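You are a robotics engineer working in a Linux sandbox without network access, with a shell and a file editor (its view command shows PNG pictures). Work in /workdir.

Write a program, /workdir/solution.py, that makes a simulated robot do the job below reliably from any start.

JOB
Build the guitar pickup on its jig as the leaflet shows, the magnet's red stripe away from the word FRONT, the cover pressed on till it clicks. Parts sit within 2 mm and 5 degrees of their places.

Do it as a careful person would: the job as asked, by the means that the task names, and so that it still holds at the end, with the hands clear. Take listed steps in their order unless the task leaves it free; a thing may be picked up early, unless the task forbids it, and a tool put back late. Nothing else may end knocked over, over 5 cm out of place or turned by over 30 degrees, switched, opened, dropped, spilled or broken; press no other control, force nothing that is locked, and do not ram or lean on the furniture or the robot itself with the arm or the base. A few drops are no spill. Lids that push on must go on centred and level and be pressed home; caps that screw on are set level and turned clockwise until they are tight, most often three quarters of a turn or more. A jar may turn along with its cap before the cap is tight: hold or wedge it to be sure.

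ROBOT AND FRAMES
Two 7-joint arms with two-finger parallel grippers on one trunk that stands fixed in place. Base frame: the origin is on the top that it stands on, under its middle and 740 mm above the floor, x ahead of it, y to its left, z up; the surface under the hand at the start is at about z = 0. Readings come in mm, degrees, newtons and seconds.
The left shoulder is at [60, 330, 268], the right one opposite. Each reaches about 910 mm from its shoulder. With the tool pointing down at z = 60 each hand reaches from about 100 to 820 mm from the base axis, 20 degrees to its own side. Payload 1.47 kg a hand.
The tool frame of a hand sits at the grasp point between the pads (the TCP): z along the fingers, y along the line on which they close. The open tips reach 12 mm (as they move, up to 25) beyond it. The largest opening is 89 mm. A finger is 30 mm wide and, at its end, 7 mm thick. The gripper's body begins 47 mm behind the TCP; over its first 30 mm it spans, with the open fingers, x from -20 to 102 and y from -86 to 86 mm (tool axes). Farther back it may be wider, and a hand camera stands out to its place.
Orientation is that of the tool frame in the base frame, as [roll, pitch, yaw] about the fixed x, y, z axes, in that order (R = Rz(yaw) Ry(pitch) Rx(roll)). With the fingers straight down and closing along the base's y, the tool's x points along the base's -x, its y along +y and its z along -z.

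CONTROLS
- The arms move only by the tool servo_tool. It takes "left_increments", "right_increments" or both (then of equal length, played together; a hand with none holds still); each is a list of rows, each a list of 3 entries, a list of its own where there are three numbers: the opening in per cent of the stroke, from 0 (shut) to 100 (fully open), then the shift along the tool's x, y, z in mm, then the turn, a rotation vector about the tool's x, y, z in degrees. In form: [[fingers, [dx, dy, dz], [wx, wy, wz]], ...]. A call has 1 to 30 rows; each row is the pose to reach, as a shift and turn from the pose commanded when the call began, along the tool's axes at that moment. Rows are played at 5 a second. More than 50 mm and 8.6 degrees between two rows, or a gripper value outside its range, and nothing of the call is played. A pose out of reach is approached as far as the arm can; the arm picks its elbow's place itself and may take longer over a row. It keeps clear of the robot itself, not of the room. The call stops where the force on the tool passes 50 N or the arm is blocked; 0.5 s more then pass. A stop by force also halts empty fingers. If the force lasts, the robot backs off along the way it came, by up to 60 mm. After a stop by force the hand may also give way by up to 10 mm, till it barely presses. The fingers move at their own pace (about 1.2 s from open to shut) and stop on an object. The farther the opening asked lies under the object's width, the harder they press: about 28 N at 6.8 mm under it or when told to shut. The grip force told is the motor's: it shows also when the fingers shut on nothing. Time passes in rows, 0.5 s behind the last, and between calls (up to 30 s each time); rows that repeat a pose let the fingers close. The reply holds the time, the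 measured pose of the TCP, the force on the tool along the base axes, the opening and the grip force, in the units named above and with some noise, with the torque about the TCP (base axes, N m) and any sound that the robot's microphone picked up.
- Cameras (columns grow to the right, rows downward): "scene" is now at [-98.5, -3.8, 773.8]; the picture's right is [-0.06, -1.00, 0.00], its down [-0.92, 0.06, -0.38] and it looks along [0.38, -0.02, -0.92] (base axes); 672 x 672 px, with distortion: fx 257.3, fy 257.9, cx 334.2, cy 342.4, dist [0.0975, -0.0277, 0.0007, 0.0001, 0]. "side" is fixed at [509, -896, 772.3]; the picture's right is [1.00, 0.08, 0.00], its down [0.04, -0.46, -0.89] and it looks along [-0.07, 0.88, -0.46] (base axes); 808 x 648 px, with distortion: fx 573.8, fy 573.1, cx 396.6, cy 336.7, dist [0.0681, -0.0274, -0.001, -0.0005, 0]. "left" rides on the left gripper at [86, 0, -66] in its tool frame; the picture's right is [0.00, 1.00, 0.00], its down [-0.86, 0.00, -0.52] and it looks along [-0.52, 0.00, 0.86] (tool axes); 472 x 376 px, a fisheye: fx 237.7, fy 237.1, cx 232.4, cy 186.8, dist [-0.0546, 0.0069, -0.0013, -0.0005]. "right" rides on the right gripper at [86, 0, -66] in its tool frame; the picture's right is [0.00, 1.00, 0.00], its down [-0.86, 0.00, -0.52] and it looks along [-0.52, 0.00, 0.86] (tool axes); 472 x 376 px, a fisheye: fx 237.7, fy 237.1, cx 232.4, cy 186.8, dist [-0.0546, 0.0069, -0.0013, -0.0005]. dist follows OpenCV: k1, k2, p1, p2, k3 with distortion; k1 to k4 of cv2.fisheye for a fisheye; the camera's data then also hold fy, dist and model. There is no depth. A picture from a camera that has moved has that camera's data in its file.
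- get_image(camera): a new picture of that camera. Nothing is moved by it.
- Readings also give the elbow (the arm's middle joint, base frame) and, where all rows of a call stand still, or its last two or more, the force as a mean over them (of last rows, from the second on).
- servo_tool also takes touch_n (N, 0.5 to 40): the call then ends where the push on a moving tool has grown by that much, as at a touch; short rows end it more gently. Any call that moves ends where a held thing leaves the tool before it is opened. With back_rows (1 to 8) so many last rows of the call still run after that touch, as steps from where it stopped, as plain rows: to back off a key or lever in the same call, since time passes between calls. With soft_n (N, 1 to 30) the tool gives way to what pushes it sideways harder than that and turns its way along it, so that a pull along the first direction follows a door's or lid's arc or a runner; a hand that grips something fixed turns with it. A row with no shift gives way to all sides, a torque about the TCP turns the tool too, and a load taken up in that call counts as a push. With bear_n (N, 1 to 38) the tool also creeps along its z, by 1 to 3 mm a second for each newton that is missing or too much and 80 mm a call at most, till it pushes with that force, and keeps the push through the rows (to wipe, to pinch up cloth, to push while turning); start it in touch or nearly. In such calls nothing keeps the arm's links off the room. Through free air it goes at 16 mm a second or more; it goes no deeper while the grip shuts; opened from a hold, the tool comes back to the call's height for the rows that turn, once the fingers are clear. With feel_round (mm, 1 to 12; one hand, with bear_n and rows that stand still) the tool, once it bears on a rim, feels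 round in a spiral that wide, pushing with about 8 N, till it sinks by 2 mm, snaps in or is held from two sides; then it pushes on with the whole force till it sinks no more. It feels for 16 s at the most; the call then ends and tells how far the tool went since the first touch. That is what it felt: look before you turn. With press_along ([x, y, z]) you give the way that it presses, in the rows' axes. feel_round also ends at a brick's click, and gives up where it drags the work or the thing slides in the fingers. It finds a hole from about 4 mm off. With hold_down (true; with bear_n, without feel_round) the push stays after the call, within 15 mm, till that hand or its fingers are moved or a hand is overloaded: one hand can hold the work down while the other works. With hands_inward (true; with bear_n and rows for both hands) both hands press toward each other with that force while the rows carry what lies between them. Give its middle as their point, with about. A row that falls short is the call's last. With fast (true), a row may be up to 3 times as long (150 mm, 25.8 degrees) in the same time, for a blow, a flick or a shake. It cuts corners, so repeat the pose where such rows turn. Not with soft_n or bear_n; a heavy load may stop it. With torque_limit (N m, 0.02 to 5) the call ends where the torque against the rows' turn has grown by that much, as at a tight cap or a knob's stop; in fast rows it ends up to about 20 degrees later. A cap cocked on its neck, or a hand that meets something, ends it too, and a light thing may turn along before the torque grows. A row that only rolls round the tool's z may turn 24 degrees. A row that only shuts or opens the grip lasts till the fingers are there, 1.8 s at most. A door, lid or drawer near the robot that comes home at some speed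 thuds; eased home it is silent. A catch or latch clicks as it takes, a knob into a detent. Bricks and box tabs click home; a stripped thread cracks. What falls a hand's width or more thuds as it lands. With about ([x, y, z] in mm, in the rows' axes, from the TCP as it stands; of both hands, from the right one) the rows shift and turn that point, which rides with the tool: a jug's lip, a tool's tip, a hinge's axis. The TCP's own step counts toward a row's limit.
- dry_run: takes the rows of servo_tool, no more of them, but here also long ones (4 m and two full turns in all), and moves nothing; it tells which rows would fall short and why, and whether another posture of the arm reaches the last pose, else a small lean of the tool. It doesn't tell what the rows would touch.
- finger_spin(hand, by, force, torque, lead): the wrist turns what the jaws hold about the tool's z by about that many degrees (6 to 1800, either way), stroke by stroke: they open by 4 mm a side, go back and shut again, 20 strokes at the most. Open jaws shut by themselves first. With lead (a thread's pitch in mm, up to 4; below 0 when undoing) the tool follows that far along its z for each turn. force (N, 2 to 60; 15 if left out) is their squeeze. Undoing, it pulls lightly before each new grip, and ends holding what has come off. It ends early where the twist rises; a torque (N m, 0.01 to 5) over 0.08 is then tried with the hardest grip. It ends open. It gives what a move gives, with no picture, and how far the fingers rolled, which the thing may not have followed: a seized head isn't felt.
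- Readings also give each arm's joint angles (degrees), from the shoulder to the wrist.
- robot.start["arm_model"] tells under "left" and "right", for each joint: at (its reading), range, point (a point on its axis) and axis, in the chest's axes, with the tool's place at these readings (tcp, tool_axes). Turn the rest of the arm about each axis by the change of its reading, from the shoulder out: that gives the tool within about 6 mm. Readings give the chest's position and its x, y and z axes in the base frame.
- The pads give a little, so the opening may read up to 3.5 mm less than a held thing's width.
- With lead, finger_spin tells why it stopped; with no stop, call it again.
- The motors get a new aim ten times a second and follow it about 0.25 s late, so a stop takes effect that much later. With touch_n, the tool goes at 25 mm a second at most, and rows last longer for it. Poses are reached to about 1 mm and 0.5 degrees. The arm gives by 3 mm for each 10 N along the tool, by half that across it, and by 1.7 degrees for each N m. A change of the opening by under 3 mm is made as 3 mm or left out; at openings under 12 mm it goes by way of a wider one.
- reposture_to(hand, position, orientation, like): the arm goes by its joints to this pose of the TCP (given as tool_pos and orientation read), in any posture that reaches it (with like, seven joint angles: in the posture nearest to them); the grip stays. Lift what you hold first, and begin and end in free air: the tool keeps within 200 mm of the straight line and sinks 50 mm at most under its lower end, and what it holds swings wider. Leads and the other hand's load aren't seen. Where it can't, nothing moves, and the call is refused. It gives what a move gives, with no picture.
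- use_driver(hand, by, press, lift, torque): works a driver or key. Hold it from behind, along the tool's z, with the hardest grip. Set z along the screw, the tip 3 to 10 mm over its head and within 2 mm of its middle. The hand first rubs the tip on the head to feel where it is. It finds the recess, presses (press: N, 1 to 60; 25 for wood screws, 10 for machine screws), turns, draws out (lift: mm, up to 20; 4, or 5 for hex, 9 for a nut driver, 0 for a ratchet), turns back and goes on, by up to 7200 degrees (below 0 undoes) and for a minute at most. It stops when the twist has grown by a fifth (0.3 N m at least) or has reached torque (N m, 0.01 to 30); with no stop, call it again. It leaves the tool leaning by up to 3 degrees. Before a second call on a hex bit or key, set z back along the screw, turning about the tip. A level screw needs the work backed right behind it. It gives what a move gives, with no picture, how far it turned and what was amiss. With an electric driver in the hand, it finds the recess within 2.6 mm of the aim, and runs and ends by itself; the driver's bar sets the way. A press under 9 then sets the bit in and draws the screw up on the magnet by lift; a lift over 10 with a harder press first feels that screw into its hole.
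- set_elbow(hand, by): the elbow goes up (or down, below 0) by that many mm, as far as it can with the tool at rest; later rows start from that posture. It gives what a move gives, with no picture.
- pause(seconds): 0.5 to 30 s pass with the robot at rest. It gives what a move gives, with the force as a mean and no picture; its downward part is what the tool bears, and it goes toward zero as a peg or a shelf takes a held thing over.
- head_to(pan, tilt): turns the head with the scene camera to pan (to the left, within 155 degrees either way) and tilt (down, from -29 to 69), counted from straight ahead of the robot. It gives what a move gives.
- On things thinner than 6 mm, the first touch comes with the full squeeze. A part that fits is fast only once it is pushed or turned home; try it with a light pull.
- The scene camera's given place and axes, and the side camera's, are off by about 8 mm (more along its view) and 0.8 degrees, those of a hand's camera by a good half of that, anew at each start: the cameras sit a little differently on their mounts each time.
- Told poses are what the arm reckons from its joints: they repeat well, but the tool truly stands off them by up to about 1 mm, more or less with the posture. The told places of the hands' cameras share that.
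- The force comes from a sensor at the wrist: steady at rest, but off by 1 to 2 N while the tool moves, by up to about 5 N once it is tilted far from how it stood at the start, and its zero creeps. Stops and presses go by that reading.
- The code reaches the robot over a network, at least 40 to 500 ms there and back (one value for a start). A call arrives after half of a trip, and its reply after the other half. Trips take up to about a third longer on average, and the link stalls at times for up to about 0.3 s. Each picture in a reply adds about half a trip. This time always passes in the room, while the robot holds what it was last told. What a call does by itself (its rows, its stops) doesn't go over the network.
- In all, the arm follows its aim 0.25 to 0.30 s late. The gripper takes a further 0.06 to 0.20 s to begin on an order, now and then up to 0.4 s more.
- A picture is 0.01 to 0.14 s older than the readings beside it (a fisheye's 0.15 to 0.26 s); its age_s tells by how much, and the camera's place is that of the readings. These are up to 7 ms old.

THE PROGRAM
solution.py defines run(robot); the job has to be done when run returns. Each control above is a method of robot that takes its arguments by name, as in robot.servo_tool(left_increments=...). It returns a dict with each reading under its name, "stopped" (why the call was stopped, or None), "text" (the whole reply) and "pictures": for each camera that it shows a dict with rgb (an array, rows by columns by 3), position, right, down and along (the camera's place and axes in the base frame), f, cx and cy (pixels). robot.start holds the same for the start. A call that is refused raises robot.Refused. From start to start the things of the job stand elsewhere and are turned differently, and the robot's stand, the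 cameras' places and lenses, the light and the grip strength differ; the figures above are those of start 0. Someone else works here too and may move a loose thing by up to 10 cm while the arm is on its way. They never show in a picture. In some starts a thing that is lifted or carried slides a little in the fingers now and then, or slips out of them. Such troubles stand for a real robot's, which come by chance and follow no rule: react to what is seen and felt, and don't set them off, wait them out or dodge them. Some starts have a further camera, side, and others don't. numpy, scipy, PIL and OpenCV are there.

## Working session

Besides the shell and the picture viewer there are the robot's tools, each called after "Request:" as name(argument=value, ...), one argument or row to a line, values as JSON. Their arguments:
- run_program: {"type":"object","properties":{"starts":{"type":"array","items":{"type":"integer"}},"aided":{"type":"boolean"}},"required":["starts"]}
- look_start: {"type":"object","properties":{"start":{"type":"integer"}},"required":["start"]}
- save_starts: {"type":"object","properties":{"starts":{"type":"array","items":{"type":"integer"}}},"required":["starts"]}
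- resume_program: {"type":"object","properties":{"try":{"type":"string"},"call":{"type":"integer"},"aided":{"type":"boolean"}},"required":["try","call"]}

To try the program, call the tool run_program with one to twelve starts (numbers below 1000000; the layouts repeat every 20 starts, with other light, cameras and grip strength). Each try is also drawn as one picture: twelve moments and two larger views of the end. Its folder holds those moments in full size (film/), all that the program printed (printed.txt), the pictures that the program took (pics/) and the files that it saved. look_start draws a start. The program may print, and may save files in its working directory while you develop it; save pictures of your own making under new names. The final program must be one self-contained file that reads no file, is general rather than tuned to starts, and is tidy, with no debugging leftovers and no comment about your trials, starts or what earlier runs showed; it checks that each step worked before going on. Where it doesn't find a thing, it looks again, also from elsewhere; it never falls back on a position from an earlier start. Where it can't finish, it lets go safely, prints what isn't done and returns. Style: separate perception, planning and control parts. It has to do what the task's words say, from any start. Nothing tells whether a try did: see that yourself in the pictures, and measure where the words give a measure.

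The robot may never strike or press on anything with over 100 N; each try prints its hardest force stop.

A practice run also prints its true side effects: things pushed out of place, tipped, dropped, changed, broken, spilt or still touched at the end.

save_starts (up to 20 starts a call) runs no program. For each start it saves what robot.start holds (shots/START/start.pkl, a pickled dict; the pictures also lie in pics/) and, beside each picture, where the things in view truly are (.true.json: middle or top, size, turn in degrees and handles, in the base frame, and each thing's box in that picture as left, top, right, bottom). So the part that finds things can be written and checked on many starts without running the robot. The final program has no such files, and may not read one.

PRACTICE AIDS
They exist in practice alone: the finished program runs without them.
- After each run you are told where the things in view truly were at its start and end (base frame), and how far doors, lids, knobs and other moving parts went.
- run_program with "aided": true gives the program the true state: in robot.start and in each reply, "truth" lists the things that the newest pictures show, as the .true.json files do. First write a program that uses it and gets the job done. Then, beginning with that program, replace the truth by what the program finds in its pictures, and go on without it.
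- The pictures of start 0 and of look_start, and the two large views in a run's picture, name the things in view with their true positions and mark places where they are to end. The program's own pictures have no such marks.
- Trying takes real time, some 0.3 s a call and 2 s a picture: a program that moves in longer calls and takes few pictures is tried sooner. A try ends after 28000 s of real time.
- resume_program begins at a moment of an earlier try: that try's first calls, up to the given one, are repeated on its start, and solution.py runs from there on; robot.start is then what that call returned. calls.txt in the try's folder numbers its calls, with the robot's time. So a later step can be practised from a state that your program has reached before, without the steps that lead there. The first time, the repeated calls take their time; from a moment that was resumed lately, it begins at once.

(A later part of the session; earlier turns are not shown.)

View /workdir/v/a.png

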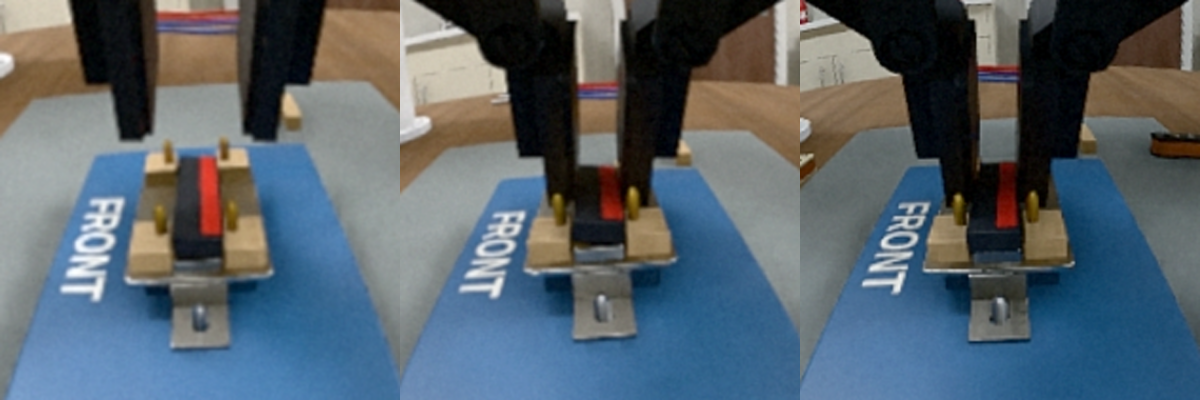

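```bash
cd /workdir/dev; wc -l p*.py; cat p1_geometry.py p2_models.py
```

```text
  186 p1_geometry.py
  204 p2_models.py
  181 p3_vision.py
  385 p3b_search.py
  271 p4_planning.py
  454 p5_control.py
 1681 total
"""Builds a guitar pickup on its jig: baseplate, magnet, two bobbins and the cover.

The parts are found and measured by fitting their shapes to the edges in the pictures of the hand
cameras, which are calibrated on the jig. Lengths are in mm and angles in degrees; a pose is a 4 x 4 matrix.
"""
import itertools
import math
from dataclasses import dataclass, field, replace
from functools import cached_property

import cv2
import numpy as np
from numpy.linalg import inv, norm
from scipy.spatial.transform import Rotation


class Trouble(Exception):
    """A step did not go as planned."""


# ======================================================================================== geometry

def frame(rotation, position):
    pose = np.eye(4)
    pose[:3, :3], pose[:3, 3] = rotation, position
    return pose


def twist(x=0.0, y=0.0, z=0.0, rx=0.0, ry=0.0, rz=0.0):
    """The pose with this shift and this rotation vector."""
    return frame(cv2.Rodrigues(np.radians([float(rx), ry, rz]))[0], [x, y, z])


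def untwist(pose):
    return np.r_[pose[:3, 3], Rotation.from_matrix(pose[:3, :3]).as_rotvec(degrees=True)]


def apply(pose, points):
    """The points carried by a pose, or by each of a stack of poses."""
    return points @ pose[..., :3, :3].swapaxes(-1, -2) + (pose[:3, 3] if pose.ndim == 2 else pose[:, None, :3, 3])


def wrap(angle):
    return (angle + 180.0) % 360.0 - 180.0


def heading(pose):
    return math.degrees(math.atan2(pose[1, 0], pose[0, 0]))


def roll(pose):
    return math.degrees(math.atan2(pose[2, 1], pose[2, 2]))


def tilt(pose):
    """The angle between a pose's z axis and straight up."""
    return math.degrees(math.acos(np.clip(pose[2, 2], -1, 1)))


def angle_between(a, b):
    return math.degrees(math.atan2(norm(np.cross(a, b)), a @ b))


def gap(a, b):
    """Distance and angle between two poses."""
    change = untwist(inv(a) @ b)
    return norm(change[:3]), norm(change[3:])


def pointing_down(x, y, z, yaw):
    """The tool pose with the fingers straight down and the camera standing out towards yaw."""
    return twist(x, y, z, rz=yaw) @ twist(rx=180)


def corners(boxes):
    """The corner points of boxes that are each given by their lowest and highest corner."""
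    return np.array([point for box in np.reshape(boxes, (-1, 2, 3)) for point in itertools.product(*box.T)])


def level_grid(x, y, z):
    return np.stack(np.broadcast_arrays(x[:, None], y, float(z)), -1)


def rectangle(length, width, x=0.0, y=0.0):
    return np.array([[-1, -1], [1, -1], [1, 1], [-1, 1]]) * [length / 2, width / 2] + [x, y]


def rounded(length, width, radius, steps, x=0.0, y=0.0):
    centres = rectangle(length - 2 * radius, width - 2 * radius, x, y)
    angles = np.radians(180 + 90 * np.arange(4)[:, None] + np.linspace(0, 90, steps + 1))
    outline = (centres[:, None] + radius * np.stack([np.cos(angles), np.sin(angles)], -1)).reshape(-1, 2)
    return outline[norm(outline - np.roll(outline, 1, 0), axis=1) > 1e-6]


def circle(radius, x, y):
    return rounded(2 * radius, 2 * radius, radius, 2, x, y)


class Shape:
    """A rigid thing made of upright convex prisms, with sample points along its edges and on its colours."""

    UP = np.array([0.0, 0.0, 1.0])

    def __init__(self, spacing=1.2):
        self.spacing = spacing
        self.solids, self.boxes, self.patches = [], np.zeros((0, 2, 3)), {}
        self.points, self.tangents = np.zeros((0, 3)), np.zeros((0, 3))
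        self.faces, self.crease = np.zeros((0, 2, 3)), np.zeros(0, bool)

    @property
    def bounds(self):
        return np.array([self.boxes[:, 0].min(0), self.boxes[:, 1].max(0)])

    @property
    def middle(self):
        return self.bounds.mean(0)

    @cached_property
    def surface(self):
        return np.vstack([self.points[::3], *(patch[:, 0] for patch in self.patches.values())])

    def paint(self, colour, xs, ys, zs, face):
        """Notes the colour at a grid of points on a face."""
        patch = np.array([[point, face] for point in itertools.product(xs, ys, zs)], float)
        self.patches[colour] = np.vstack([self.patches.get(colour, patch[:0]), patch])

    def edge(self, start, end, faces, crease):
        """Adds an edge between two faces; unless it is a crease it only shows as an outline."""
        length = norm(end - start)
        count = max(1, round(length / self.spacing))
        along = (np.arange(count)[:, None] + 0.5) / count
        self.points = np.vstack([self.points, start + along * (end - start)])
        self.tangents = np.vstack([self.tangents, np.tile((end - start) / length, (count, 1))])
        self.faces = np.vstack([self.faces, np.tile(faces, (count, 1, 1))])
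        self.crease = np.r_[self.crease, [crease] * count]

    @staticmethod
    def outward(outline):
        step = np.roll(outline, -1, 0) - outline
        return np.c_[step[:, 1], -step[:, 0], np.zeros(len(step))] / norm(step, axis=1)[:, None]

    def rim(self, outline, z, face, crease=False, sides=None):
        sides = self.outward(outline) if sides is None else np.broadcast_to(sides, (len(outline), 3))
        for start, end, side in zip(outline, np.roll(outline, -1, 0), sides):
            self.edge(np.r_[start, z], np.r_[end, z], [face, side], crease)

    def mark(self, outline, z, face=UP):
        self.rim(outline, z, face, True, face)

    def solid(self, outline, low, high):
        sides = self.outward(outline)
        self.solids.append((np.vstack([sides, self.UP, -self.UP]), np.r_[(sides[:, :2] * outline).sum(1), high, -low]))
        self.boxes = np.vstack([self.boxes, [[[*outline.min(0), low], [*outline.max(0), high]]]])

    def prism(self, outline, low, high, crease=False):
        self.solid(outline, low, high)
        self.rim(outline, high, self.UP, crease)
        self.rim(outline, low, -self.UP, crease)
        if high - low > 3:
            self.uprights(outline, low, high)

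    def uprights(self, outline, low, high):
        sides = self.outward(outline)
        for corner, before, after in zip(outline, np.roll(sides, 1, 0), sides):
            self.edge(np.r_[corner, low + 0.7], np.r_[corner, high - 0.7], [before, after], False)

    def holds(self, point, margin):
        """Whether a point, given in the shape's own frame, lies within a margin of it."""
        return any((normals @ point < offsets + margin).all() for normals, offsets in self.solids)

    def hides(self, points, eye):
        """Which of the points this shape hides from the eye; all in the shape's own frame."""
        hidden = np.zeros(len(points), bool)
        for normals, offsets in self.solids:
            rate = (eye - points) @ normals.T
            cross = (offsets - 0.08 - points @ normals.T) / np.where(rate == 0, 1e-9, rate)
            hidden |= np.where(rate < 0, cross, 0).max(1) < np.where(rate >= 0, cross, 1).min(1)
        return hidden

    def showing(self, eye):
        """Which edge points show from the eye."""
        facing = ((eye - self.points)[:, None] * self.faces).sum(2) > 0
        shown = np.where(self.crease, facing.any(1), facing[:, 0] != facing[:, 1])
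        shown[shown] = ~self.hides(self.points[shown], eye)
        return shown


# ======================================================================================== the things
# Each frame has x along the thing, z up and its origin under the middle. The jig's FRONT is at its -y.

BOARD_TOP = 9.0
MAGNET_REST = twist(-140, 45, BOARD_TOP + 8)
JIG_BODY, JIG_PAD = 18.0, 26.0
PLATE_TOP, SPACER_TOP, PIN_TOP = 9.3, 14.2, 21.4
PIN_X, PIN_Y = 19.2, 7.9
BOBBIN_TOP = 10.6
LEAFLET_SLOPE = 33.0
FULL_OPENING = 88.9
CAMERA = np.array([86.0, 0.0, -66.0])
SIGNS = (-1, 1)
UP = Shape.UP
ALONG = (-20, -10, 0, 10, 20)

# Mean and spread of log green, log red/green and log green/blue, with the grey board as the unit.
COLOURS = {
    "wood": ((0.10, 0.22, 0.31), (0.42, 0.05, 0.13)),
    "red": ((-0.95, 1.40, 0.25), (0.45, 0.35, 0.35)),
    "black": ((-1.70, 0.00, 0.00), (0.70, 0.20, 0.30)),
    "ferrite": ((-1.25, -0.01, -0.09), (0.55, 0.10, 0.12)),
    "copper": ((-1.30, 0.85, 1.20), (0.80, 0.25, 0.60)),
    "cream": ((0.38, 0.11, 0.21), (0.40, 0.05, 0.09)),
    "gold": ((-0.40, 0.27, 1.75), (0.60, 0.12, 0.50)),
}


def board_shape():
    shape = Shape(6.0)
    shape.solid(rectangle(420, 220), 0, BOARD_TOP)
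    shape.solid(rectangle(36, 8, *MAGNET_REST[:2, 3]), BOARD_TOP, MAGNET_REST[2, 3])
    shape.mark(rectangle(420, 220), BOARD_TOP)
    return shape


def jig_shape():
    shape = Shape(2.5)
    shape.prism(rectangle(129.4, 79.2), 0.25, JIG_BODY - 1.1, crease=True)
    shape.solid(rectangle(48, 26.2), JIG_BODY - 1.1, JIG_PAD - 0.6)
    shape.rim(rectangle(48, 26.2), JIG_PAD - 0.6, UP, crease=True)
    shape.boxes[:, 1, 2] = JIG_BODY, JIG_PAD
    return shape


def leaflet_shape(width):
    shape = Shape()
    shape.solid(rectangle(width + 30, 40, 0, 14), -20, 320)
    return shape


def baseplate_shape():
    shape = Shape()
    shape.prism(rounded(59.9, 31.9, 2.5, 2), 8, PLATE_TOP)
    for end in SIGNS:
        shape.prism(rectangle(13, 12, 35.95 * end), 0, 1.2)
        shape.solid(rectangle(1.2, 12, 29.4 * end), 0, PLATE_TOP)
        shape.solid(rectangle(1.6, 10, 26.6 * end), PLATE_TOP, PLATE_TOP + 3)
        for side in SIGNS:
            shape.prism(rectangle(13.05, 8.8, 20.5 * end, 10.2 * side), PLATE_TOP, SPACER_TOP, crease=True)
            shape.prism(circle(1.1, PIN_X * end, PIN_Y * side), SPACER_TOP, PIN_TOP - 1.4)
            shape.paint("wood", (16 * end, 24 * end), (8 * side, 12 * side), [SPACER_TOP], UP)
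            shape.paint("wood", (17 * end, 24 * end), [14.6 * side], [SPACER_TOP - 2.2], (0, side, 0))
    return shape


def magnet_shape():
    shape = Shape()
    shape.prism(rectangle(49.7, 10.3), 0.1, 4.6)
    shape.edge(np.array([-23.7, 0.5, 4.6]), np.array([23.7, 0.5, 4.6]), [UP, UP], True)
    shape.paint("red", ALONG, [2.8], [4.6], UP)
    shape.paint("ferrite", ALONG, [-2.6], [4.6], UP)
    shape.paint("ferrite", ALONG, (-2.6, 2.6), [0.1], -UP)
    for side in SIGNS:
        shape.paint("ferrite", ALONG, [5.15 * side], [2.2], (0, side, 0))
    return shape


def bobbin_shape(colour):
    shape = Shape()
    flange, coil = rounded(58, 15.1, 7.55, 6), rounded(56.2, 13.3, 6.65, 6)
    shape.prism(flange, 0, 1.3)
    shape.prism(coil, 1.3, BOBBIN_TOP - 1)
    shape.prism(flange, BOBBIN_TOP - 1, BOBBIN_TOP)
    for pole in range(6):
        shape.mark(circle(2.4, 9.6 * (pole - 2.5), 0), BOBBIN_TOP + 0.4)
    shape.paint(colour, ALONG, (-4.8, 4.8), [BOBBIN_TOP], UP)
    shape.paint(colour, ALONG, (-4.8, 4.8), [0], -UP)
    for side in SIGNS:
        shape.paint("copper", ALONG, [6.65 * side], [5.4], (0, side, 0))
    return shape


def cover_shape():
    shape = Shape(1.5)
    outside, inside, window = rounded(63.6, 35.6, 3.3, 3), rounded(61.1, 32.9, 2, 2), rounded(55.2, 26.3, 3, 3)
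    shape.rim(outside, 18.3, UP)
    shape.rim(outside, 0.2, -UP)
    shape.uprights(outside, 0, 18.5)
    shape.rim(window, 18.75, UP, True, -Shape.outward(window))
    shape.rim(inside, 0, -UP, False, -Shape.outward(inside))
    for side in SIGNS:
        shape.solid(rectangle(59, 1.2, 0, 17.1 * side), 0.3, 18.3)
        shape.solid(rectangle(1, 31, 31.2 * side, 0), 0.3, 18.3)
        shape.solid(rectangle(59, 4.4, 0, 15.4 * side), 17.6, 18.3)
        shape.solid(rectangle(4, 31, 29.6 * side, 0), 17.6, 18.3)
        shape.paint("gold", ALONG, [15.4 * side], [18.7], UP)
        shape.paint("gold", ALONG, [17.8 * side], (5, 13), (0, side, 0))
        shape.paint("gold", [31.8 * side], (-8, 8), (5, 13), (side, 0, 0))
    return shape


def tip_reach(opening):
    """How far the finger tips lie beyond the TCP; they swing on an arc as they close."""
    return math.sqrt(52.0 ** 2 - (opening / 2 - 10) ** 2) - 26.5


def hand_boxes(opening):
    """The hand as boxes (low corner, high corner) in the tool frame."""
    tip, pad = tip_reach(opening), opening / 2
    boxes = [((-26, -58, -80), (26, 58, -47)), ((-39, -58, -125), (39, 58, -80)), ((-45, -45, -290), (45, 45, -125)),
             ((-63, -20, -122), (-39, 20, -78)), ((66, -17, -100), (103, 17, -55)), ((39, -7, -125), (70, 7, -85))]
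    finger = [((-15, pad, tip - 44), (15, pad + 7, tip)), ((-9, pad + 7, tip - 44), (9, pad + 15, tip - 10)),
              ((-15, pad, -47), (15, pad + 26, tip - 40)), ((-9, pad, -85), (9, max(62, pad + 42), -42))]
    for (x0, y0, z0), (x1, y1, z1) in finger:
        boxes += [((x0, y0, z0), (x1, y1, z1)), ((x0, -y1, z0), (x1, -y0, z1))]
    return np.array(boxes, float)


def hand_shape(opening, margin=1.0):
    """What of the hand can hide things from its own camera."""
    shape = Shape()
    for low, high in hand_boxes(opening):
        if high[0] < 40:
            shape.solid(rectangle(*(high - low + 2 * margin)[:2], *(high + low)[:2] / 2), low[2], high[2] + margin)
    return shape


@dataclass
class Grip:
    """A way to pinch a part, at a height and a place along it; sense turns the closing line from the part's y."""
    sense: np.ndarray
    width: float
    height: float
    depths: tuple
    shifts: tuple = (0, -6, 6, -12, 12)
    place: float = 0.0

    def tool(self, flip, depth, shift, lean=0.0):
        """The tool in the part's frame, with the tips depth past the pinch and shifted along the pads."""
        pinch = twist(self.place, 0, self.height) @ self.sense @ twist(ry=lean)
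        return pinch @ pointing_down(shift, 0, tip_reach(self.width) - depth, flip)

    def at(self, *places):
        return [replace(self, place=place) for place in places]


@dataclass(eq=False)
class Part:
    """A part with its seat on the baseplate (that of the baseplate is on the jig).

    It meets its guides entry above the seat, and has passed their tips when it is less than slack above it.
    It sits right if it is seen within the tolerance (shift and turn) of its seat.
    """
    name: str
    shape: Shape
    seat: np.ndarray
    entry: float
    slack: float
    fitting_grips: list
    other_grips: list
    turns: tuple = (0, 180)
    tolerance: tuple = (1.9, 1.9, 2.4, 9, 2.5, 3.5)


BOARD, JIG = board_shape(), jig_shape()
ACROSS, ENDWISE, FACEWISE = twist(), twist(rz=90), twist(rx=90)
BOBBIN_GRIPS = [Grip(ACROSS, 15.1, 5.3, (3.5, 2)), Grip(ENDWISE, 58, 5.3, (3, 0), (0, -11, 11)),
                *Grip(ACROSS, 15.1, 5.3, (3.5, 2)).at(-9, 9, -18, 18),
                *Grip(FACEWISE, 11.4, 5.7, (3.5, 0, -2.5)).at(0, -9, 9, -18, 18)]
BASEPLATE = Part("baseplate", baseplate_shape(), twist(z=JIG_BODY), 9, 2.5,
                 [Grip(ACROSS, 31.9, 8.6, (4.6, 3))],
                 [Grip(ENDWISE, 60, 8.6, (4.6, 3)), *Grip(ACROSS, 31.9, 8.6, (4.6, 3)).at(-18, 18),
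                  *Grip(ACROSS, 30.5, 12.5, (2.5, 1)).at(-22, 22), Grip(ENDWISE, 84.9, 0.6, (4, 2))])
MAGNET = Part("magnet", magnet_shape(), twist(z=PLATE_TOP), 12.5, 4.65,
              [Grip(ACROSS, 10.3, 2.4, (1.2,), (0,))],
              [Grip(ACROSS, 10.3, 2.4, (3, 1.2, 0.4)), Grip(ENDWISE, 49.7, 2.4, (3, 1.2)),
               *Grip(ACROSS, 10.3, 2.4, (3, 1.2, 0.4)).at(-9, 9, -18, 18),
               *Grip(FACEWISE, 4.8, 2.4, (3, 0, -2)).at(0, -9, 9, -18, 18)],
              (0,), (1.8, 1.5, 1.3, 9, 2.1, 3))
BLACK = Part("black bobbin", bobbin_shape("black"), twist(0, -PIN_Y, SPACER_TOP), 7.5, 3.5,
             [Grip(ENDWISE, 58, 5.3, (3, 1, -1), (0, -4, 4, -7, 7))], BOBBIN_GRIPS)
CREAM = Part("cream bobbin", bobbin_shape("cream"), twist(0, PIN_Y, SPACER_TOP), 11, 3.5,
             [Grip(ENDWISE, 58, 5.3, (3, 1, -1), (5, -5, 8, -8))], BOBBIN_GRIPS)
COVER = Part("cover", cover_shape(), twist(z=7.9), 17.5, 3.5,
             [Grip(ACROSS, 35.6, 12, (5, 2), (0, -6, 6)), Grip(ENDWISE, 63.6, 12, (5, 2), (0,))],
             [*Grip(ACROSS, 35.6, 12, (5, 0)).at(0, -18, 18), Grip(ENDWISE, 63.6, 12, (5, 0)),
              *Grip(FACEWISE, 18.7, 9.3, (0, -8)).at(0, -18, 18)])
PARTS = (BASEPLATE, MAGNET, BLACK, CREAM, COVER)

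MAST = np.array([[(-100, -25, 0), (52, 25, 55)], [(-100, -43, 0), (44, 43, 55)], [(-100, -51, 0), (25, 51, 55)],
                 [(-100, -28, 55), (78, 28, 100)], [(-100, -22, 100), (30, 22, 700)]], float)
TABLE = np.array([[(-500, -900, -100), (900, 900, 0)]], float)
```

```bash
cd /workdir/dev; cat p3_vision.py
```

```text
# ======================================================================================== perception

@dataclass
class Eye:
    """What the calibration finds for a hand: its camera's pose on the tool, the arm's offset and the look of grey."""
    mount: np.ndarray
    shift: np.ndarray = field(default_factory=twist)
    grey: np.ndarray = field(default_factory=lambda: np.full(3, 130.0))


def camera_pose(picture):
    axes = np.column_stack([picture["right"], picture["down"], picture["along"]])
    return frame(Rotation.from_matrix(axes).as_matrix(), picture["position"])


class View:
    """One picture of a hand's fisheye camera, with the told pose of the tool and its opening at that time."""

    def __init__(self, picture, eye, told, opening):
        self.image = picture["rgb"].astype(np.float32)
        self.focal = np.array([picture["f"], picture.get("fy", picture["f"])])
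        self.centre = np.array([picture["cx"], picture["cy"]])
        self.lens = [*picture["dist"][3::-1], 1.0]
        self.eye, self.told, self.hand = eye, told, hand_shape(opening)

    @property
    def tool(self):
        return self.eye.shift @ self.told

    @property
    def camera(self):
        return self.tool @ self.eye.mount

    def balance(self, grey):
        """Takes this colour as the camera's grey from now on."""
        self.eye.grey = grey
        vars(self).pop("tones", None)

    @cached_property
    def tones(self):
        logs = np.log(self.image / self.eye.grey + 0.04).astype(np.float32)
        return np.dstack([logs[..., 1], logs[..., 0] - logs[..., 1], logs[..., 1] - logs[..., 2]])

    @cached_property
    def tints(self):
        """For each colour, how like it each pixel is."""
        return {name: np.exp(-0.5 * (((self.tones - mean) / spread) ** 2).sum(2)).astype(np.float32)
                for name, (mean, spread) in COLOURS.items()}

    @cached_property
    def ridges(self):
        """Edge strength times the cosine and sine of twice the edge's direction, at three blurs."""
        soft = cv2.GaussianBlur(260 * np.sqrt(self.image / self.eye.grey).astype(np.float32), None, 0.6)
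        dx, dy = cv2.Sobel(soft, -1, 1, 0, scale=1 / 8), cv2.Sobel(soft, -1, 0, 1, scale=1 / 8)
        doubled = np.dstack([(dx * dx - dy * dy).sum(2), 2 * (dx * dy).sum(2)])
        doubled /= norm(doubled, axis=2, keepdims=True) + 200
        zoom = 1.6 if self.camera[2, 3] < 185 else 1.0
        return [cv2.GaussianBlur(doubled, None, blur) for blur in (0.7, 1.2 * zoom, 2 * zoom)]

    def pixels(self, points):
        """Pixels of points given in the camera's frame."""
        radius = np.hypot(points[..., 0], points[..., 1]) + 1e-9
        ray = np.minimum(np.arctan2(radius, points[..., 2]), 1.5)
        bent = ray * np.polyval(self.lens, ray * ray)
        return points[..., :2] * (bent / radius)[..., None] * self.focal + self.centre

    def project(self, points):
        return self.pixels(apply(inv(self.camera), points))

    def sample(self, pixels, image=None):
        pixels = np.atleast_3d(pixels.T).T.astype(np.float32)
        return cv2.remap(self.image if image is None else image, pixels[..., 0], pixels[..., 1], cv2.INTER_CUBIC)

    def sees(self, points, others=()):
        """Which points lie in the picture, hidden neither by the hand nor by the other (shape, pose) pairs."""
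        pixels = self.project(points)
        seen = (pixels > 4).all(1) & (pixels < np.array(self.image.shape[1::-1]) - 5).all(1)
        seen &= norm(pixels - self.centre, axis=1) < 0.97 * self.focal[0]
        for shape, pose in [*others, (self.hand, self.tool)]:
            seen[seen] = ~shape.hides(apply(inv(pose), points[seen]), apply(inv(pose), self.camera[:3, 3]))
        return seen

    def ground(self, image, grid, others=()):
        """An image of this view laid out on a grid of points, and where it shows."""
        seen = self.sees(grid.reshape(-1, 3), others).reshape(grid.shape[:2])
        return self.sample(self.project(grid), image), seen

    def outline(self, shape, pose, others=()):
        """The shape's edge points that show: their indices, pixels and normals in the picture."""
        index = np.flatnonzero(shape.showing(apply(inv(pose), self.camera[:3, 3])))
        index = index[self.sees(apply(pose, shape.points[index]), others)]
        pixels = self.project(apply(pose, shape.points[index]))
        along = self.project(apply(pose, shape.points[index] + 0.1 * shape.tangents[index])) - pixels
        return index, pixels, along[:, ::-1] * [-1, 1] / (norm(along, axis=1)[:, None] + 1e-9)

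    def edges(self, shape, pose, reach, others=()):
        """Looks up to reach pixels across each showing edge point for the picture's edge."""
        index, pixels, normals = self.outline(shape, pose, others)
        if not len(index):
            return Edges(index, pixels, normals, np.zeros(0), np.zeros(0))
        steps = np.arange(-reach - 1, reach + 1.01, 0.5)
        across = pixels[:, None] + steps[:, None] * normals[:, None]
        along = (normals[:, ::-1] * [1, -1])[:, None]
        profile = sum(self.sample(across + side * along) for side in (-1, 0, 1)) / 3
        slope = norm(profile[:, 2:] - profile[:, :-2], axis=2)
        before, here, after, steps = slope[:, :-2], slope[:, 1:-1], slope[:, 2:], steps[2:-2]
        merit = np.where((here >= before) & (here > after) & (here > 6), np.sqrt(here), 0)
        merit = merit * np.exp(-(steps / reach) ** 2)
        best = np.arange(len(index)), merit.argmax(1)
        bend = np.minimum(before[best] - 2 * here[best] + after[best], -1e-6)
        offset = steps[best[1]] + np.clip(0.25 * (before[best] - after[best]) / bend, -0.25, 0.25)
        weight = np.where(merit[best] > 0, np.minimum(here[best] / 25, 1), 0)
        return Edges(index, pixels + offset[:, None] * normals, normals, offset, weight)


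@dataclass
class Edges:
    """Edges found in a picture for the points of a shape."""
    index: np.ndarray
    pixels: np.ndarray
    normals: np.ndarray
    offset: np.ndarray
    weight: np.ndarray

    def misfit(self, view, shape, in_camera):
        return ((view.pixels(apply(in_camera, shape.points[self.index])) - self.pixels) * self.normals).sum(1)


def solve(misfit, weight, guess, spread, reach):
    """Robust least squares for parameters that are expected within spread of zero."""
    spread = np.asarray(spread, float)
    for _ in range(3):
        error = misfit(guess)
        slope = np.stack([(misfit(guess + 0.01 * unit) - error) / 0.01 for unit in np.eye(len(guess))], 1)
        trusted = slope * (weight / (1 + (error / max(reach / 4, 0.45)) ** 2))[:, None]
        guess = guess - np.linalg.solve(trusted.T @ slope + np.diag(spread ** -2), trusted.T @ error + guess / spread ** 2)
    return guess


def refine(shape, pose, views, spread, reaches=(4, 3, 2, 2, 1.5), others=(), axes=None):
    """The pose near the given one at which the shape's edges best match those in the views.

    The spread tells how far it may shift and turn along its own axes, or along those of another pose.
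    """
    pivot = pose if axes is None else frame(axes[:3, :3], apply(pose, shape.middle))
    local, change = inv(pivot) @ pose, np.zeros(6)
    for reach in reaches:
        found = [view.edges(shape, pivot @ twist(*change) @ local, reach, others) for view in views]
        in_cameras = [inv(view.camera) @ pivot for view in views]

        def misfit(trial):
            moved = twist(*trial) @ local
            return np.concatenate([e.misfit(v, shape, c @ moved) for e, v, c in zip(found, views, in_cameras)])

        change = solve(misfit, np.concatenate([e.weight for e in found]), change, spread, reach)
    return pivot @ twist(*change) @ local


def agreement(shape, pose, view, others=()):
    """The share of the shape's showing edge points that lie on an edge of the picture."""
    found = view.edges(shape, pose, 2.5, others)
    return float(((abs(found.offset) < 0.9) & (found.weight > 0)).sum() / max(len(found.index), 30))


def calibrate(shape, pose, views):
    """Finds how the camera sits on its mount, and the told pose of a shape that lies at a known height."""
    spread = [20, 20, 0.01, 0.3, 0.3, 5] + [8, 8, 12, 1, 1, 1]
    eye, change = views[0].eye, np.zeros(12)
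    nominal = eye.mount
    for reach in (14, 12, 9, 7, 5, 4, 3, 2, 2, 1.5):
        found = [view.edges(shape, pose @ twist(*change[:6]), reach) for view in views]

        def misfit(trial):
            moved, mount = pose @ twist(*trial[:6]), nominal @ twist(*trial[6:])
            return np.concatenate([e.misfit(v, shape, inv(v.told @ mount) @ moved) for e, v in zip(found, views)])

        change = solve(misfit, np.concatenate([e.weight for e in found]), change, spread, reach)
        eye.mount = nominal @ twist(*change[6:])
    return pose @ twist(*change[:6])
```

```bash
cd /workdir/dev; cat p3b_search.py
```

```text
LEVEL = (3, 3, 0.01, 0.01, 0.01, 3)


def find_jig(views):
    """The jig is the blue block whose edges fit best; its FRONT is the long side with the white letters."""
    x, y = np.arange(60.0, 520, 2), np.arange(-330.0, 330, 2)
    best, found = 0.45, None
    for view in views:
        tones, seen = view.ground(view.tones, level_grid(x, y, BOARD_TOP + JIG_BODY))
        blue = (seen & (tones[..., 1] < -0.35) & (tones[..., 2] < -0.15)).astype(np.uint8)
        for contour in cv2.findContours(blue, cv2.RETR_EXTERNAL, cv2.CHAIN_APPROX_NONE)[0]:
            (column, row), (across, along), angle = cv2.minAreaRect(contour)
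            if 50 < max(across, along) < 85 and 30 < min(across, along) < 60:
                pose = twist(x[0] + 2 * row, y[0] + 2 * column, BOARD_TOP, rz=90 * (across > along) - angle)
                pose = refine(JIG, pose, [view], [10, 10, 0.01, 0.01, 0.01, 8], (8, 6, 4, 3, 2, 2))
                if agreement(JIG, pose, view) > best:
                    best = agreement(JIG, pose, view)
                    found = max(pose, pose @ twist(rz=180), key=lambda turned: lettering(view, turned))
    return found


def lettering(view, jig):
    band = np.array([(x, y, JIG_BODY - 1) for x in range(-30, 31, 2) for y in range(-35, -20, 2)])
    return view.sample(view.project(apply(jig, band)))[..., 0].mean()


def board_grey(view, jig):
    """The colour that the grey board around the jig has in this camera."""
    x, y = jig[0, 3] + np.arange(-80, 80, 4.0), jig[1, 3] + np.arange(-170, 170, 4.0)
    image, seen = view.ground(view.image, level_grid(x, y, BOARD_TOP), [(JIG, jig)])
    return np.median(image[seen], 0)


def find_board(views, jig):
    start = twist(*jig[:2, 3], jig[2, 3] - BOARD_TOP, rz=heading(jig))
    return refine(BOARD, start, views, [30, 30, 0.01, 0.01, 0.01, 5], (12, 8, 5, 3, 2), [(JIG, jig)])


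def find_leaflet(views, board):
    """The leaflet's shape and pose, from the line where paper follows wood; or None."""
    x, y = np.arange(board[0, 3] + 118, 640, 3), np.arange(-450.0, 450, 3)
    foot = []
    for view in views:
        tones, seen = view.ground(view.tones, level_grid(x, y, 0))
        paper = (seen & (tones[..., 1] < 0.17) & (tones[..., 0] > -0.8)).astype(np.uint8)
        paper = cv2.morphologyEx(paper, cv2.MORPH_OPEN, np.ones((3, 15), np.uint8))
        foot += [(x[row], y[column]) for column, row in enumerate(paper.argmax(0)) if row > 1 and seen[row - 2, column]]
    if len(foot) < 40:
        return None
    foot = np.array(foot)
    lines = [(slope, offset) for slope in np.arange(-0.5, 0.5, 0.01) for offset in np.arange(x[0] - 80, x[-1], 2)]
    on_line = max((abs(foot[:, 0] - slope * foot[:, 1] - offset) < 3 for slope, offset in lines), key=np.sum)
    slope, offset = np.polyfit(foot[on_line, 1], foot[on_line, 0], 1)
    right, left = np.percentile(foot[on_line, 1], [0.5, 99.5])
    middle = (right + left) / 2
    pose = twist(slope * middle + offset, middle, rz=-90 - math.degrees(math.atan(slope)))
    return leaflet_shape(left - right), pose @ twist(rx=-LEAFLET_SLOPE)


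def likeness(view, shape, pose, poses, blur, others):
    """How well edges and colours of the picture fit each of the poses, which all lie near the given one."""
    in_camera = inv(view.camera) @ poses
    showing = view.outline(shape, pose, others)[0]
    if len(showing) < 12:
        return np.zeros(len(poses))
    index = showing[::len(showing) // 130 + 1]
    pixels = view.pixels(apply(in_camera, shape.points[index]))
    x, y = np.moveaxis(view.pixels(apply(in_camera, shape.points[index] + 0.1 * shape.tangents[index])) - pixels, 2, 0)
    ridge = view.sample(pixels, view.ridges[blur])
    fit = ((y * y - x * x) * ridge[..., 0] - 2 * x * y * ridge[..., 1]) / (x * x + y * y + 1e-9)
    edges = (fit.mean(1) - (0.17, 0.12, 0.08)[blur]) * 2.5 * len(showing) / len(shape.points)
    return edges + 0.5 * colouring(view, shape, pose, poses, others)


def colouring(view, shape, pose, poses, others=()):
    """How well the shape's colours show where each of the poses would put them."""
    eye, found = apply(inv(pose), view.camera[:3, 3]), [np.zeros((len(poses), 1))]
    for colour, patch in shape.patches.items():
        points, faces = patch[:, 0], patch[:, 1]
        shown = ((eye - points) * faces).sum(1) > 0.3 * norm(eye - points, axis=1)
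        shown &= ~shape.hides(points, eye) & view.sees(apply(pose, points), others)
        if shown.any():
            found.append(view.sample(view.project(apply(poses, points[shown])), view.tints[colour]))
    return np.hstack(found).mean(1)


def floor_under(points, supports):
    """The height, under each point, of the table and the (shape, pose) pairs that lie on it."""
    floor = np.zeros(points.shape[:-1])
    for support, pose in supports:
        local = apply(inv(pose), points)
        for low, high in support.boxes:
            over = ((local[..., :2] > low[:2] + 1.2) & (local[..., :2] < high[:2] - 1.2)).all(-1)
            floor = np.maximum(floor, over * (pose[2, 3] + high[2]))
    return floor


def hover(shape, poses, supports):
    """How high the shape floats over its supports in each pose."""
    points = apply(poses, shape.surface)
    return (points[..., 2] - floor_under(points, supports)).min(1)


def ends_show(shape, pose, views, others):
    """The share of the edge points at the shape's worse end that lie on edges in the views."""
    found = [view.edges(shape, pose, 2.5, others) for view in views]
    along = np.concatenate([shape.points[edges.index, 0] for edges in found]) / shape.bounds[1, 0]
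    hits = np.concatenate([(abs(edges.offset) < 1.2) * edges.weight for edges in found])
    return min((hits[end * along > 0.95].sum() + 2) / ((end * along > 0.95).sum() + 4) for end in SIGNS)


def first(entry):
    return entry[0]


class Search:
    """Looks in some views for the pose of a shape that rests on the supports, among other things that may hide it."""

    COARSE = ((1, 2), (1, 2), (0.7, 2))
    FINE = ((0.5, 1), (0.35, 1), (0.25, 1), (0.15, 1))

    def __init__(self, shape, views, supports, others):
        self.shape, self.views, self.supports, self.others = shape, views, supports, others
        self.centre, self.random = twist(*shape.middle), np.random.default_rng(0)

    def best(self, pose, poses, blur):
        """The best of some poses near the given one, with its merit; low and resting poses are the likelier ones."""
        height = hover(self.shape, poses, self.supports)
        poses[:, 2, 3] -= np.minimum(height + 0.5, 0)
        merit = np.mean([likeness(view, self.shape, pose, poses, blur, self.others) for view in self.views], 0)
        merit -= 0.002 * (poses @ self.centre)[:, 2, 3] + 0.02 * np.clip(height - 1.5, 0, 4)
        return merit.max(), poses[merit.argmax()]

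    def polish(self, pose, spread):
        pose = refine(self.shape, pose, self.views, spread, (2, 2, 1.5), self.others)
        return self.best(pose, pose[None].copy(), 0)

    def climb(self, pose, stages=COARSE + FINE):
        for size, blur in stages:
            steps = self.random.normal(size=(160, 6)) * (self.random.random((160, 6)) < 0.6) * size * [2, 2, 3, 10, 4, 5]
            steps[0] = 0
            turns = np.tile(np.eye(4), (len(steps), 1, 1))
            turns[:, :3, :3] = Rotation.from_rotvec(steps[:, 3:], degrees=True).as_matrix()
            poses = pose @ self.centre @ turns @ inv(self.centre)
            poses[:, :3, 3] += steps[:, :3]
            pose = self.best(pose, poses, blur)[1]
        return self.polish(pose, [2, 2, 2, 5, 5, 5])

    def around(self, point, radius):
        """The best pose, on any of the long faces, with its middle near the point; and its merit."""
        steps = np.linspace(-radius, radius, 11)
        shifts, starts = np.array([twist(x, y) for x in steps for y in steps]), []
        for face in (0, 90, 180, 270):
            tried = []
            for yaw in range(0, 180, 12):
                poses = shifts @ twist(*point[:2], rz=yaw) @ twist(rx=face) @ inv(self.centre)
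                poses[:, 2, 3] -= hover(self.shape, poses, self.supports)
                tried.append(self.best(poses[len(poses) // 2].copy(), poses, 2))
            starts += [pose for _, pose in sorted(tried, key=first, reverse=True)[:1 if face else 3]]
        middle = max(map(self.climb, starts), key=first)[1] @ self.centre
        flips = [middle @ twist(rx=face) @ twist(rz=yaw) @ inv(self.centre) for face in (0, 180) for yaw in (0, 180)]
        return max(map(self.climb, flips), key=first)

    def flat(self, pose):
        """The pose laid level on its nearest face, and down on its support if that is near; and whether it is."""
        level = twist(*(pose @ self.centre)[:3, 3], rz=heading(pose))
        flat = level @ twist(rx=90 * round(roll(pose) / 90)) @ inv(self.centre)
        height = hover(self.shape, flat[None], self.supports)[0]
        down = abs(height) < 2.5
        return twist(z=-height * down) @ flat, down

    def settle(self, pose):
        """The best of the poses that differ from this one by a little roll; a level one is preferred."""
        starts = [pose @ self.centre @ twist(rx=turn) @ inv(self.centre) for turn in (-16, 0, 16)]
        merit, pose = max((self.climb(start, self.FINE) for start in (*starts, self.flat(pose)[0])), key=first)
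        flat, down = self.flat(pose)
        flat_merit, flat = self.polish(flat, [2, 2, 0.01 if down else 2, 0.01, 0.01, 3])
        return (flat_merit, flat) if gap(pose, flat)[1] < 10 and flat_merit > merit - 0.08 else (merit, pose)


def poles_up(pose, views):
    """A bobbin's pose, turned over if it is the other flange that has the poles."""
    turned, vote = pose @ twist(z=BOBBIN_TOP, rx=180), 0.0
    poles = np.array([[(x, 0, BOBBIN_TOP)] for x in (-14.4, -4.8, 4.8, 14.4)])
    ring = np.c_[circle(1, 0, 0), np.zeros(8)]
    for view, (sign, guess) in itertools.product(views, ((1, pose), (-1, turned))):
        eye = apply(inv(guess), view.camera[:3, 3])
        facing = eye[2] / norm(eye)
        if facing > 0.3 and view.sees(apply(guess, poles[:, 0])).all():
            on, beside = (view.sample(view.project((poles + size * ring) @ guess[:3, :3].T + guess[:3, 3]), view.tones)
                          for size in (1.2, 4.4))
            contrast = np.sqrt(((on - np.median(beside, 1, keepdims=True)) ** 2).sum(2).mean())
            vote += sign * facing * (min(contrast, 0.3) - 0.13)
    return pose if vote >= 0 else turned


def stripe_shows(pose, views):
    """Whether a magnet at this pose is clearly redder on its stripe's half than on the other."""
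    stripe = MAGNET.shape.patches["red"][:, 0]
    red, plain = (np.mean([view.sample(view.project(apply(pose, points)), view.tones)[..., 1] for view in views])
                  for points in (stripe, stripe * [1, -1, 1]))
    return red - plain > 0.5


def evidence(shape, views, grid, others):
    """How much something in the shape's colours stands out at each point of a grid."""
    total, cover = 0.0, 0.7
    for view in views:
        image, seen = view.ground(view.image, grid, others)
        backdrop = cv2.medianBlur(np.clip(image, 0, 255).astype(np.uint8), 25).astype(float)
        odd = np.clip(norm(image - backdrop, axis=2) / (0.15 * norm(backdrop, axis=2) + 8) - 1, 0, 1)
        tints = np.dstack([view.sample(view.project(grid), view.tints[colour]) for colour in shape.patches])
        total, cover = total + np.maximum(tints, 0) * (odd * seen)[..., None], cover + seen
    return (np.atleast_3d(cv2.GaussianBlur(total / cover[..., None], None, 6)) + 0.002).prod(2)


class Scene:
    """What is known of where the things are."""

    def __init__(self):
        self.jig = self.board = None
        self.room, self.loose, self.fitted = [], {}, {}
        self.refuted = {part: [] for part in PARTS}

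    def pose(self, part):
        return self.jig @ self.fitted[part] if part in self.fitted else self.loose[part]

    def middle(self, part):
        return apply(self.pose(part), part.shape.middle)

    def seat(self, part):
        return self.jig @ part.seat if part is BASEPLATE else self.pose(BASEPLATE) @ part.seat

    def things(self, but=None):
        parts = [part for part in (*self.fitted, *self.loose) if part is not but]
        return [(JIG, self.jig), *self.room, *((part.shape, self.pose(part)) for part in parts)]

    def supports(self, but=None):
        fitted = [(part.shape, self.pose(part)) for part in self.fitted if part is not but]
        return [(BOARD, self.board), (JIG, self.jig), *fitted]

    def search(self, part, views):
        return Search(part.shape, views, self.supports(part), self.things(part))

    def shows(self, part, pose, view):
        return agreement(part.shape, pose, view, self.things(part))

    def move_jig(self, pose):
        """Takes a new measure of the jig; the board is one piece with it."""
        self.jig, self.board = pose, pose @ inv(self.jig) @ self.board

    def sight_room(self, views):
        self.board = find_board(views, self.jig)
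        leaflet = find_leaflet(views, self.board)
        self.room = [leaflet] if leaflet else self.room

    def spots(self, part, views, near):
        """The places at which the part may lie, the likeliest first."""
        grid = level_grid(np.arange(40.0, 560, 3), np.arange(-360.0, 360, 3), 0)
        grid[..., 2] = floor_under(grid, self.supports(part)) + 6
        chance = evidence(part.shape, views, grid, self.things())
        if near is not None:
            chance *= 0.05 + np.exp(-(norm((grid - near)[..., :2], axis=2) / 110) ** 2)
        for place in self.refuted[part]:
            chance[norm((grid - place)[..., :2], axis=2) < 25] *= 0.3
        for _ in range(5):
            spot = grid.reshape(-1, 3)[chance.argmax()]
            chance[norm((grid - spot)[..., :2], axis=2) < 35] = -1
            yield spot

    def credible(self, part, pose, views):
        """Whether it is the part that shows at this pose, and not a shadow or the side of another part."""
        middle, others = apply(pose, part.shape.middle), self.things(part)
        if any(other.shape.holds(apply(inv(at), middle), 1) for other, at in self.loose.items() if other is not part):
            return False
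        if part is MAGNET and ends_show(part.shape, pose, views, others) < (0.42 if stripe_shows(pose, views) else 0.58):
            return False
        return max(colouring(view, part.shape, pose, pose[None], others) for view in views) > 0.14

    def seek(self, part, views, near=None):
        """Looks for a loose part all over the views, and tells whether it was found."""
        self.loose.pop(part, None)
        best = 0.25
        for spot in list(self.spots(part, views, near)):
            patch = spot + np.c_[rectangle(30, 30), np.zeros(4)]
            nearest = sorted(views, key=lambda view: norm(view.camera[:3, 3] - spot) / (0.05 + view.sees(patch).mean()))
            merit, pose = self.search(part, nearest[:3]).around(spot, 20)
            if merit > best and self.credible(part, pose, nearest[:3]):
                best, self.loose[part] = merit, pose
            if best > 0.42:
                break
        return part in self.loose

    def measure(self, part, views):
        """Measures a loose part in close views, and tells whether it lies about where it was expected."""
        search = self.search(part, views)
        pose = max(search.around(self.middle(part), 12), search.climb(self.loose[part]), key=first)[1]
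        merit, pose = search.settle(poles_up(pose, views) if part in (BLACK, CREAM) else pose)
        edges = [self.shows(part, pose, view) for view in views]
        if merit < 0.28 or np.mean(edges) < 0.56 or min(edges) < 0.3 or not self.credible(part, pose, views):
            self.refuted[part].append(self.middle(part))
            return False
        self.loose[part] = pose
        return True

    def confirm(self, part, view):
        """Corrects a loose part's place on its support from one more view, and tells whether it is still there."""
        if len(view.outline(part.shape, self.loose[part], self.things(part))[0]) < 25:
            return True
        pose = refine(part.shape, self.loose[part], [view], LEVEL, (5, 4, 3, 2, 1.5), self.things(part), twist())
        if self.shows(part, pose, view) < 0.4 or gap(pose, self.loose[part])[0] > 4:
            return False
        self.loose[part] = pose
        return True

    def sight_jig(self, views, others=()):
        self.move_jig(refine(JIG, self.jig, views, LEVEL, (4, 3, 2, 1.5), [*self.things()[1:], *others]))

    def missing(self, view):
        """The loose parts that ought to show in the view but do not."""
        gone = []
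        for part, pose in self.loose.items():
            box = apply(pose, corners(part.shape.bounds))
            if view.sees(box, self.things(part)).all() and norm(view.camera[:3, 3] - pose[:3, 3]) < 300:
                nearby = refine(part.shape, pose, [view], [2, 2, 0.5, 2, 2, 3], (3, 2, 2), self.things(part))
                if likeness(view, part.shape, nearby, nearby[None], 0, self.things(part))[0] < 0.15:
                    gone.append(part)
        return gone

    def near_seat(self, part):
        gaps = [gap(self.loose[part], self.seat(part) @ twist(rz=turn)) for turn in part.turns]
        return any(shift < 5 and turn < 12 for shift, turn in gaps)

    def offset(self, part, views):
        """How a part lies off its seat (shift and turn) in close views, or None if it does not show there."""
        self.loose[part] = self.pose(part)
        self.fitted.pop(part, None)
        self.sight_jig(views, [(part.shape, self.seat(part))])
        seat, others = self.seat(part), self.things(part)
        pose = refine(part.shape, seat, views, [2, 2, 2, 3, 3, 3], (4, 3, 2, 2, 1.5), others)
        tints = np.mean([colouring(view, part.shape, pose, pose[None], others) for view in views])
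        edges = np.mean([self.shows(part, pose, view) for view in views])
        if edges < 0.55 or tints < 0.08 or part is MAGNET and not stripe_shows(pose, views):
            return None
        return untwist(inv(seat) @ pose)

    def note_fitted(self, part, views):
        pose = refine(part.shape, self.seat(part), views, LEVEL, (3, 2, 2, 1.5), self.things(part))
        self.fitted[part] = inv(self.jig) @ pose
        del self.loose[part]


class Load:
    """A part between the fingers, and its pose in the tool frame as the hand's camera follows it."""

    SIDEWAYS = (2, 1, 0.01, 0.2, 0.5, 3)
    ANY_WAY = (5, 1, 5, 1, 10, 5)

    def __init__(self, part, pose, view):
        self.part, self.pose = part, inv(view.tool) @ pose
        self.pose = self.fit(view, self.SIDEWAYS, (4, 3, 2, 1.5))[1]
        self.unbound = self.fit(view, self.ANY_WAY, (2, 2, 1.5))[1]

    def fit(self, view, spread, reaches, start=None):
        start = view.tool @ (self.pose if start is None else start)
        pose = refine(self.part.shape, start, [view], spread, reaches, axes=view.tool)
        return agreement(self.part.shape, pose, view), inv(view.tool) @ pose

    def follow(self, view):
        """Notes how the part has slid since the last view; tells whether it was recognised."""
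        edges, pose = self.fit(view, self.SIDEWAYS, (3, 2, 1.5))
        shift, turn = gap(pose, self.pose)
        if edges > 0.45 and shift < 0.6 and turn < 1.2:
            return True
        starts = [twist(x, 0, z) @ self.unbound @ twist(0, 0, 0, *self.pose[1, :3] * pitch)
                  for x, z, pitch in itertools.product((-3, 0, 3), (0, 3, 6), (-8, 0, 8))]
        edges, unbound = max((self.fit(view, self.ANY_WAY, (4, 3, 2, 2, 1.5), start) for start in starts), key=first)
        self.pose, self.unbound = unbound @ inv(self.unbound) @ self.pose, unbound
        return edges > 0.45

    @property
    def box(self):
        points = apply(self.pose, corners(self.part.shape.bounds))
        return np.array([[points.min(0), points.max(0)]])
```

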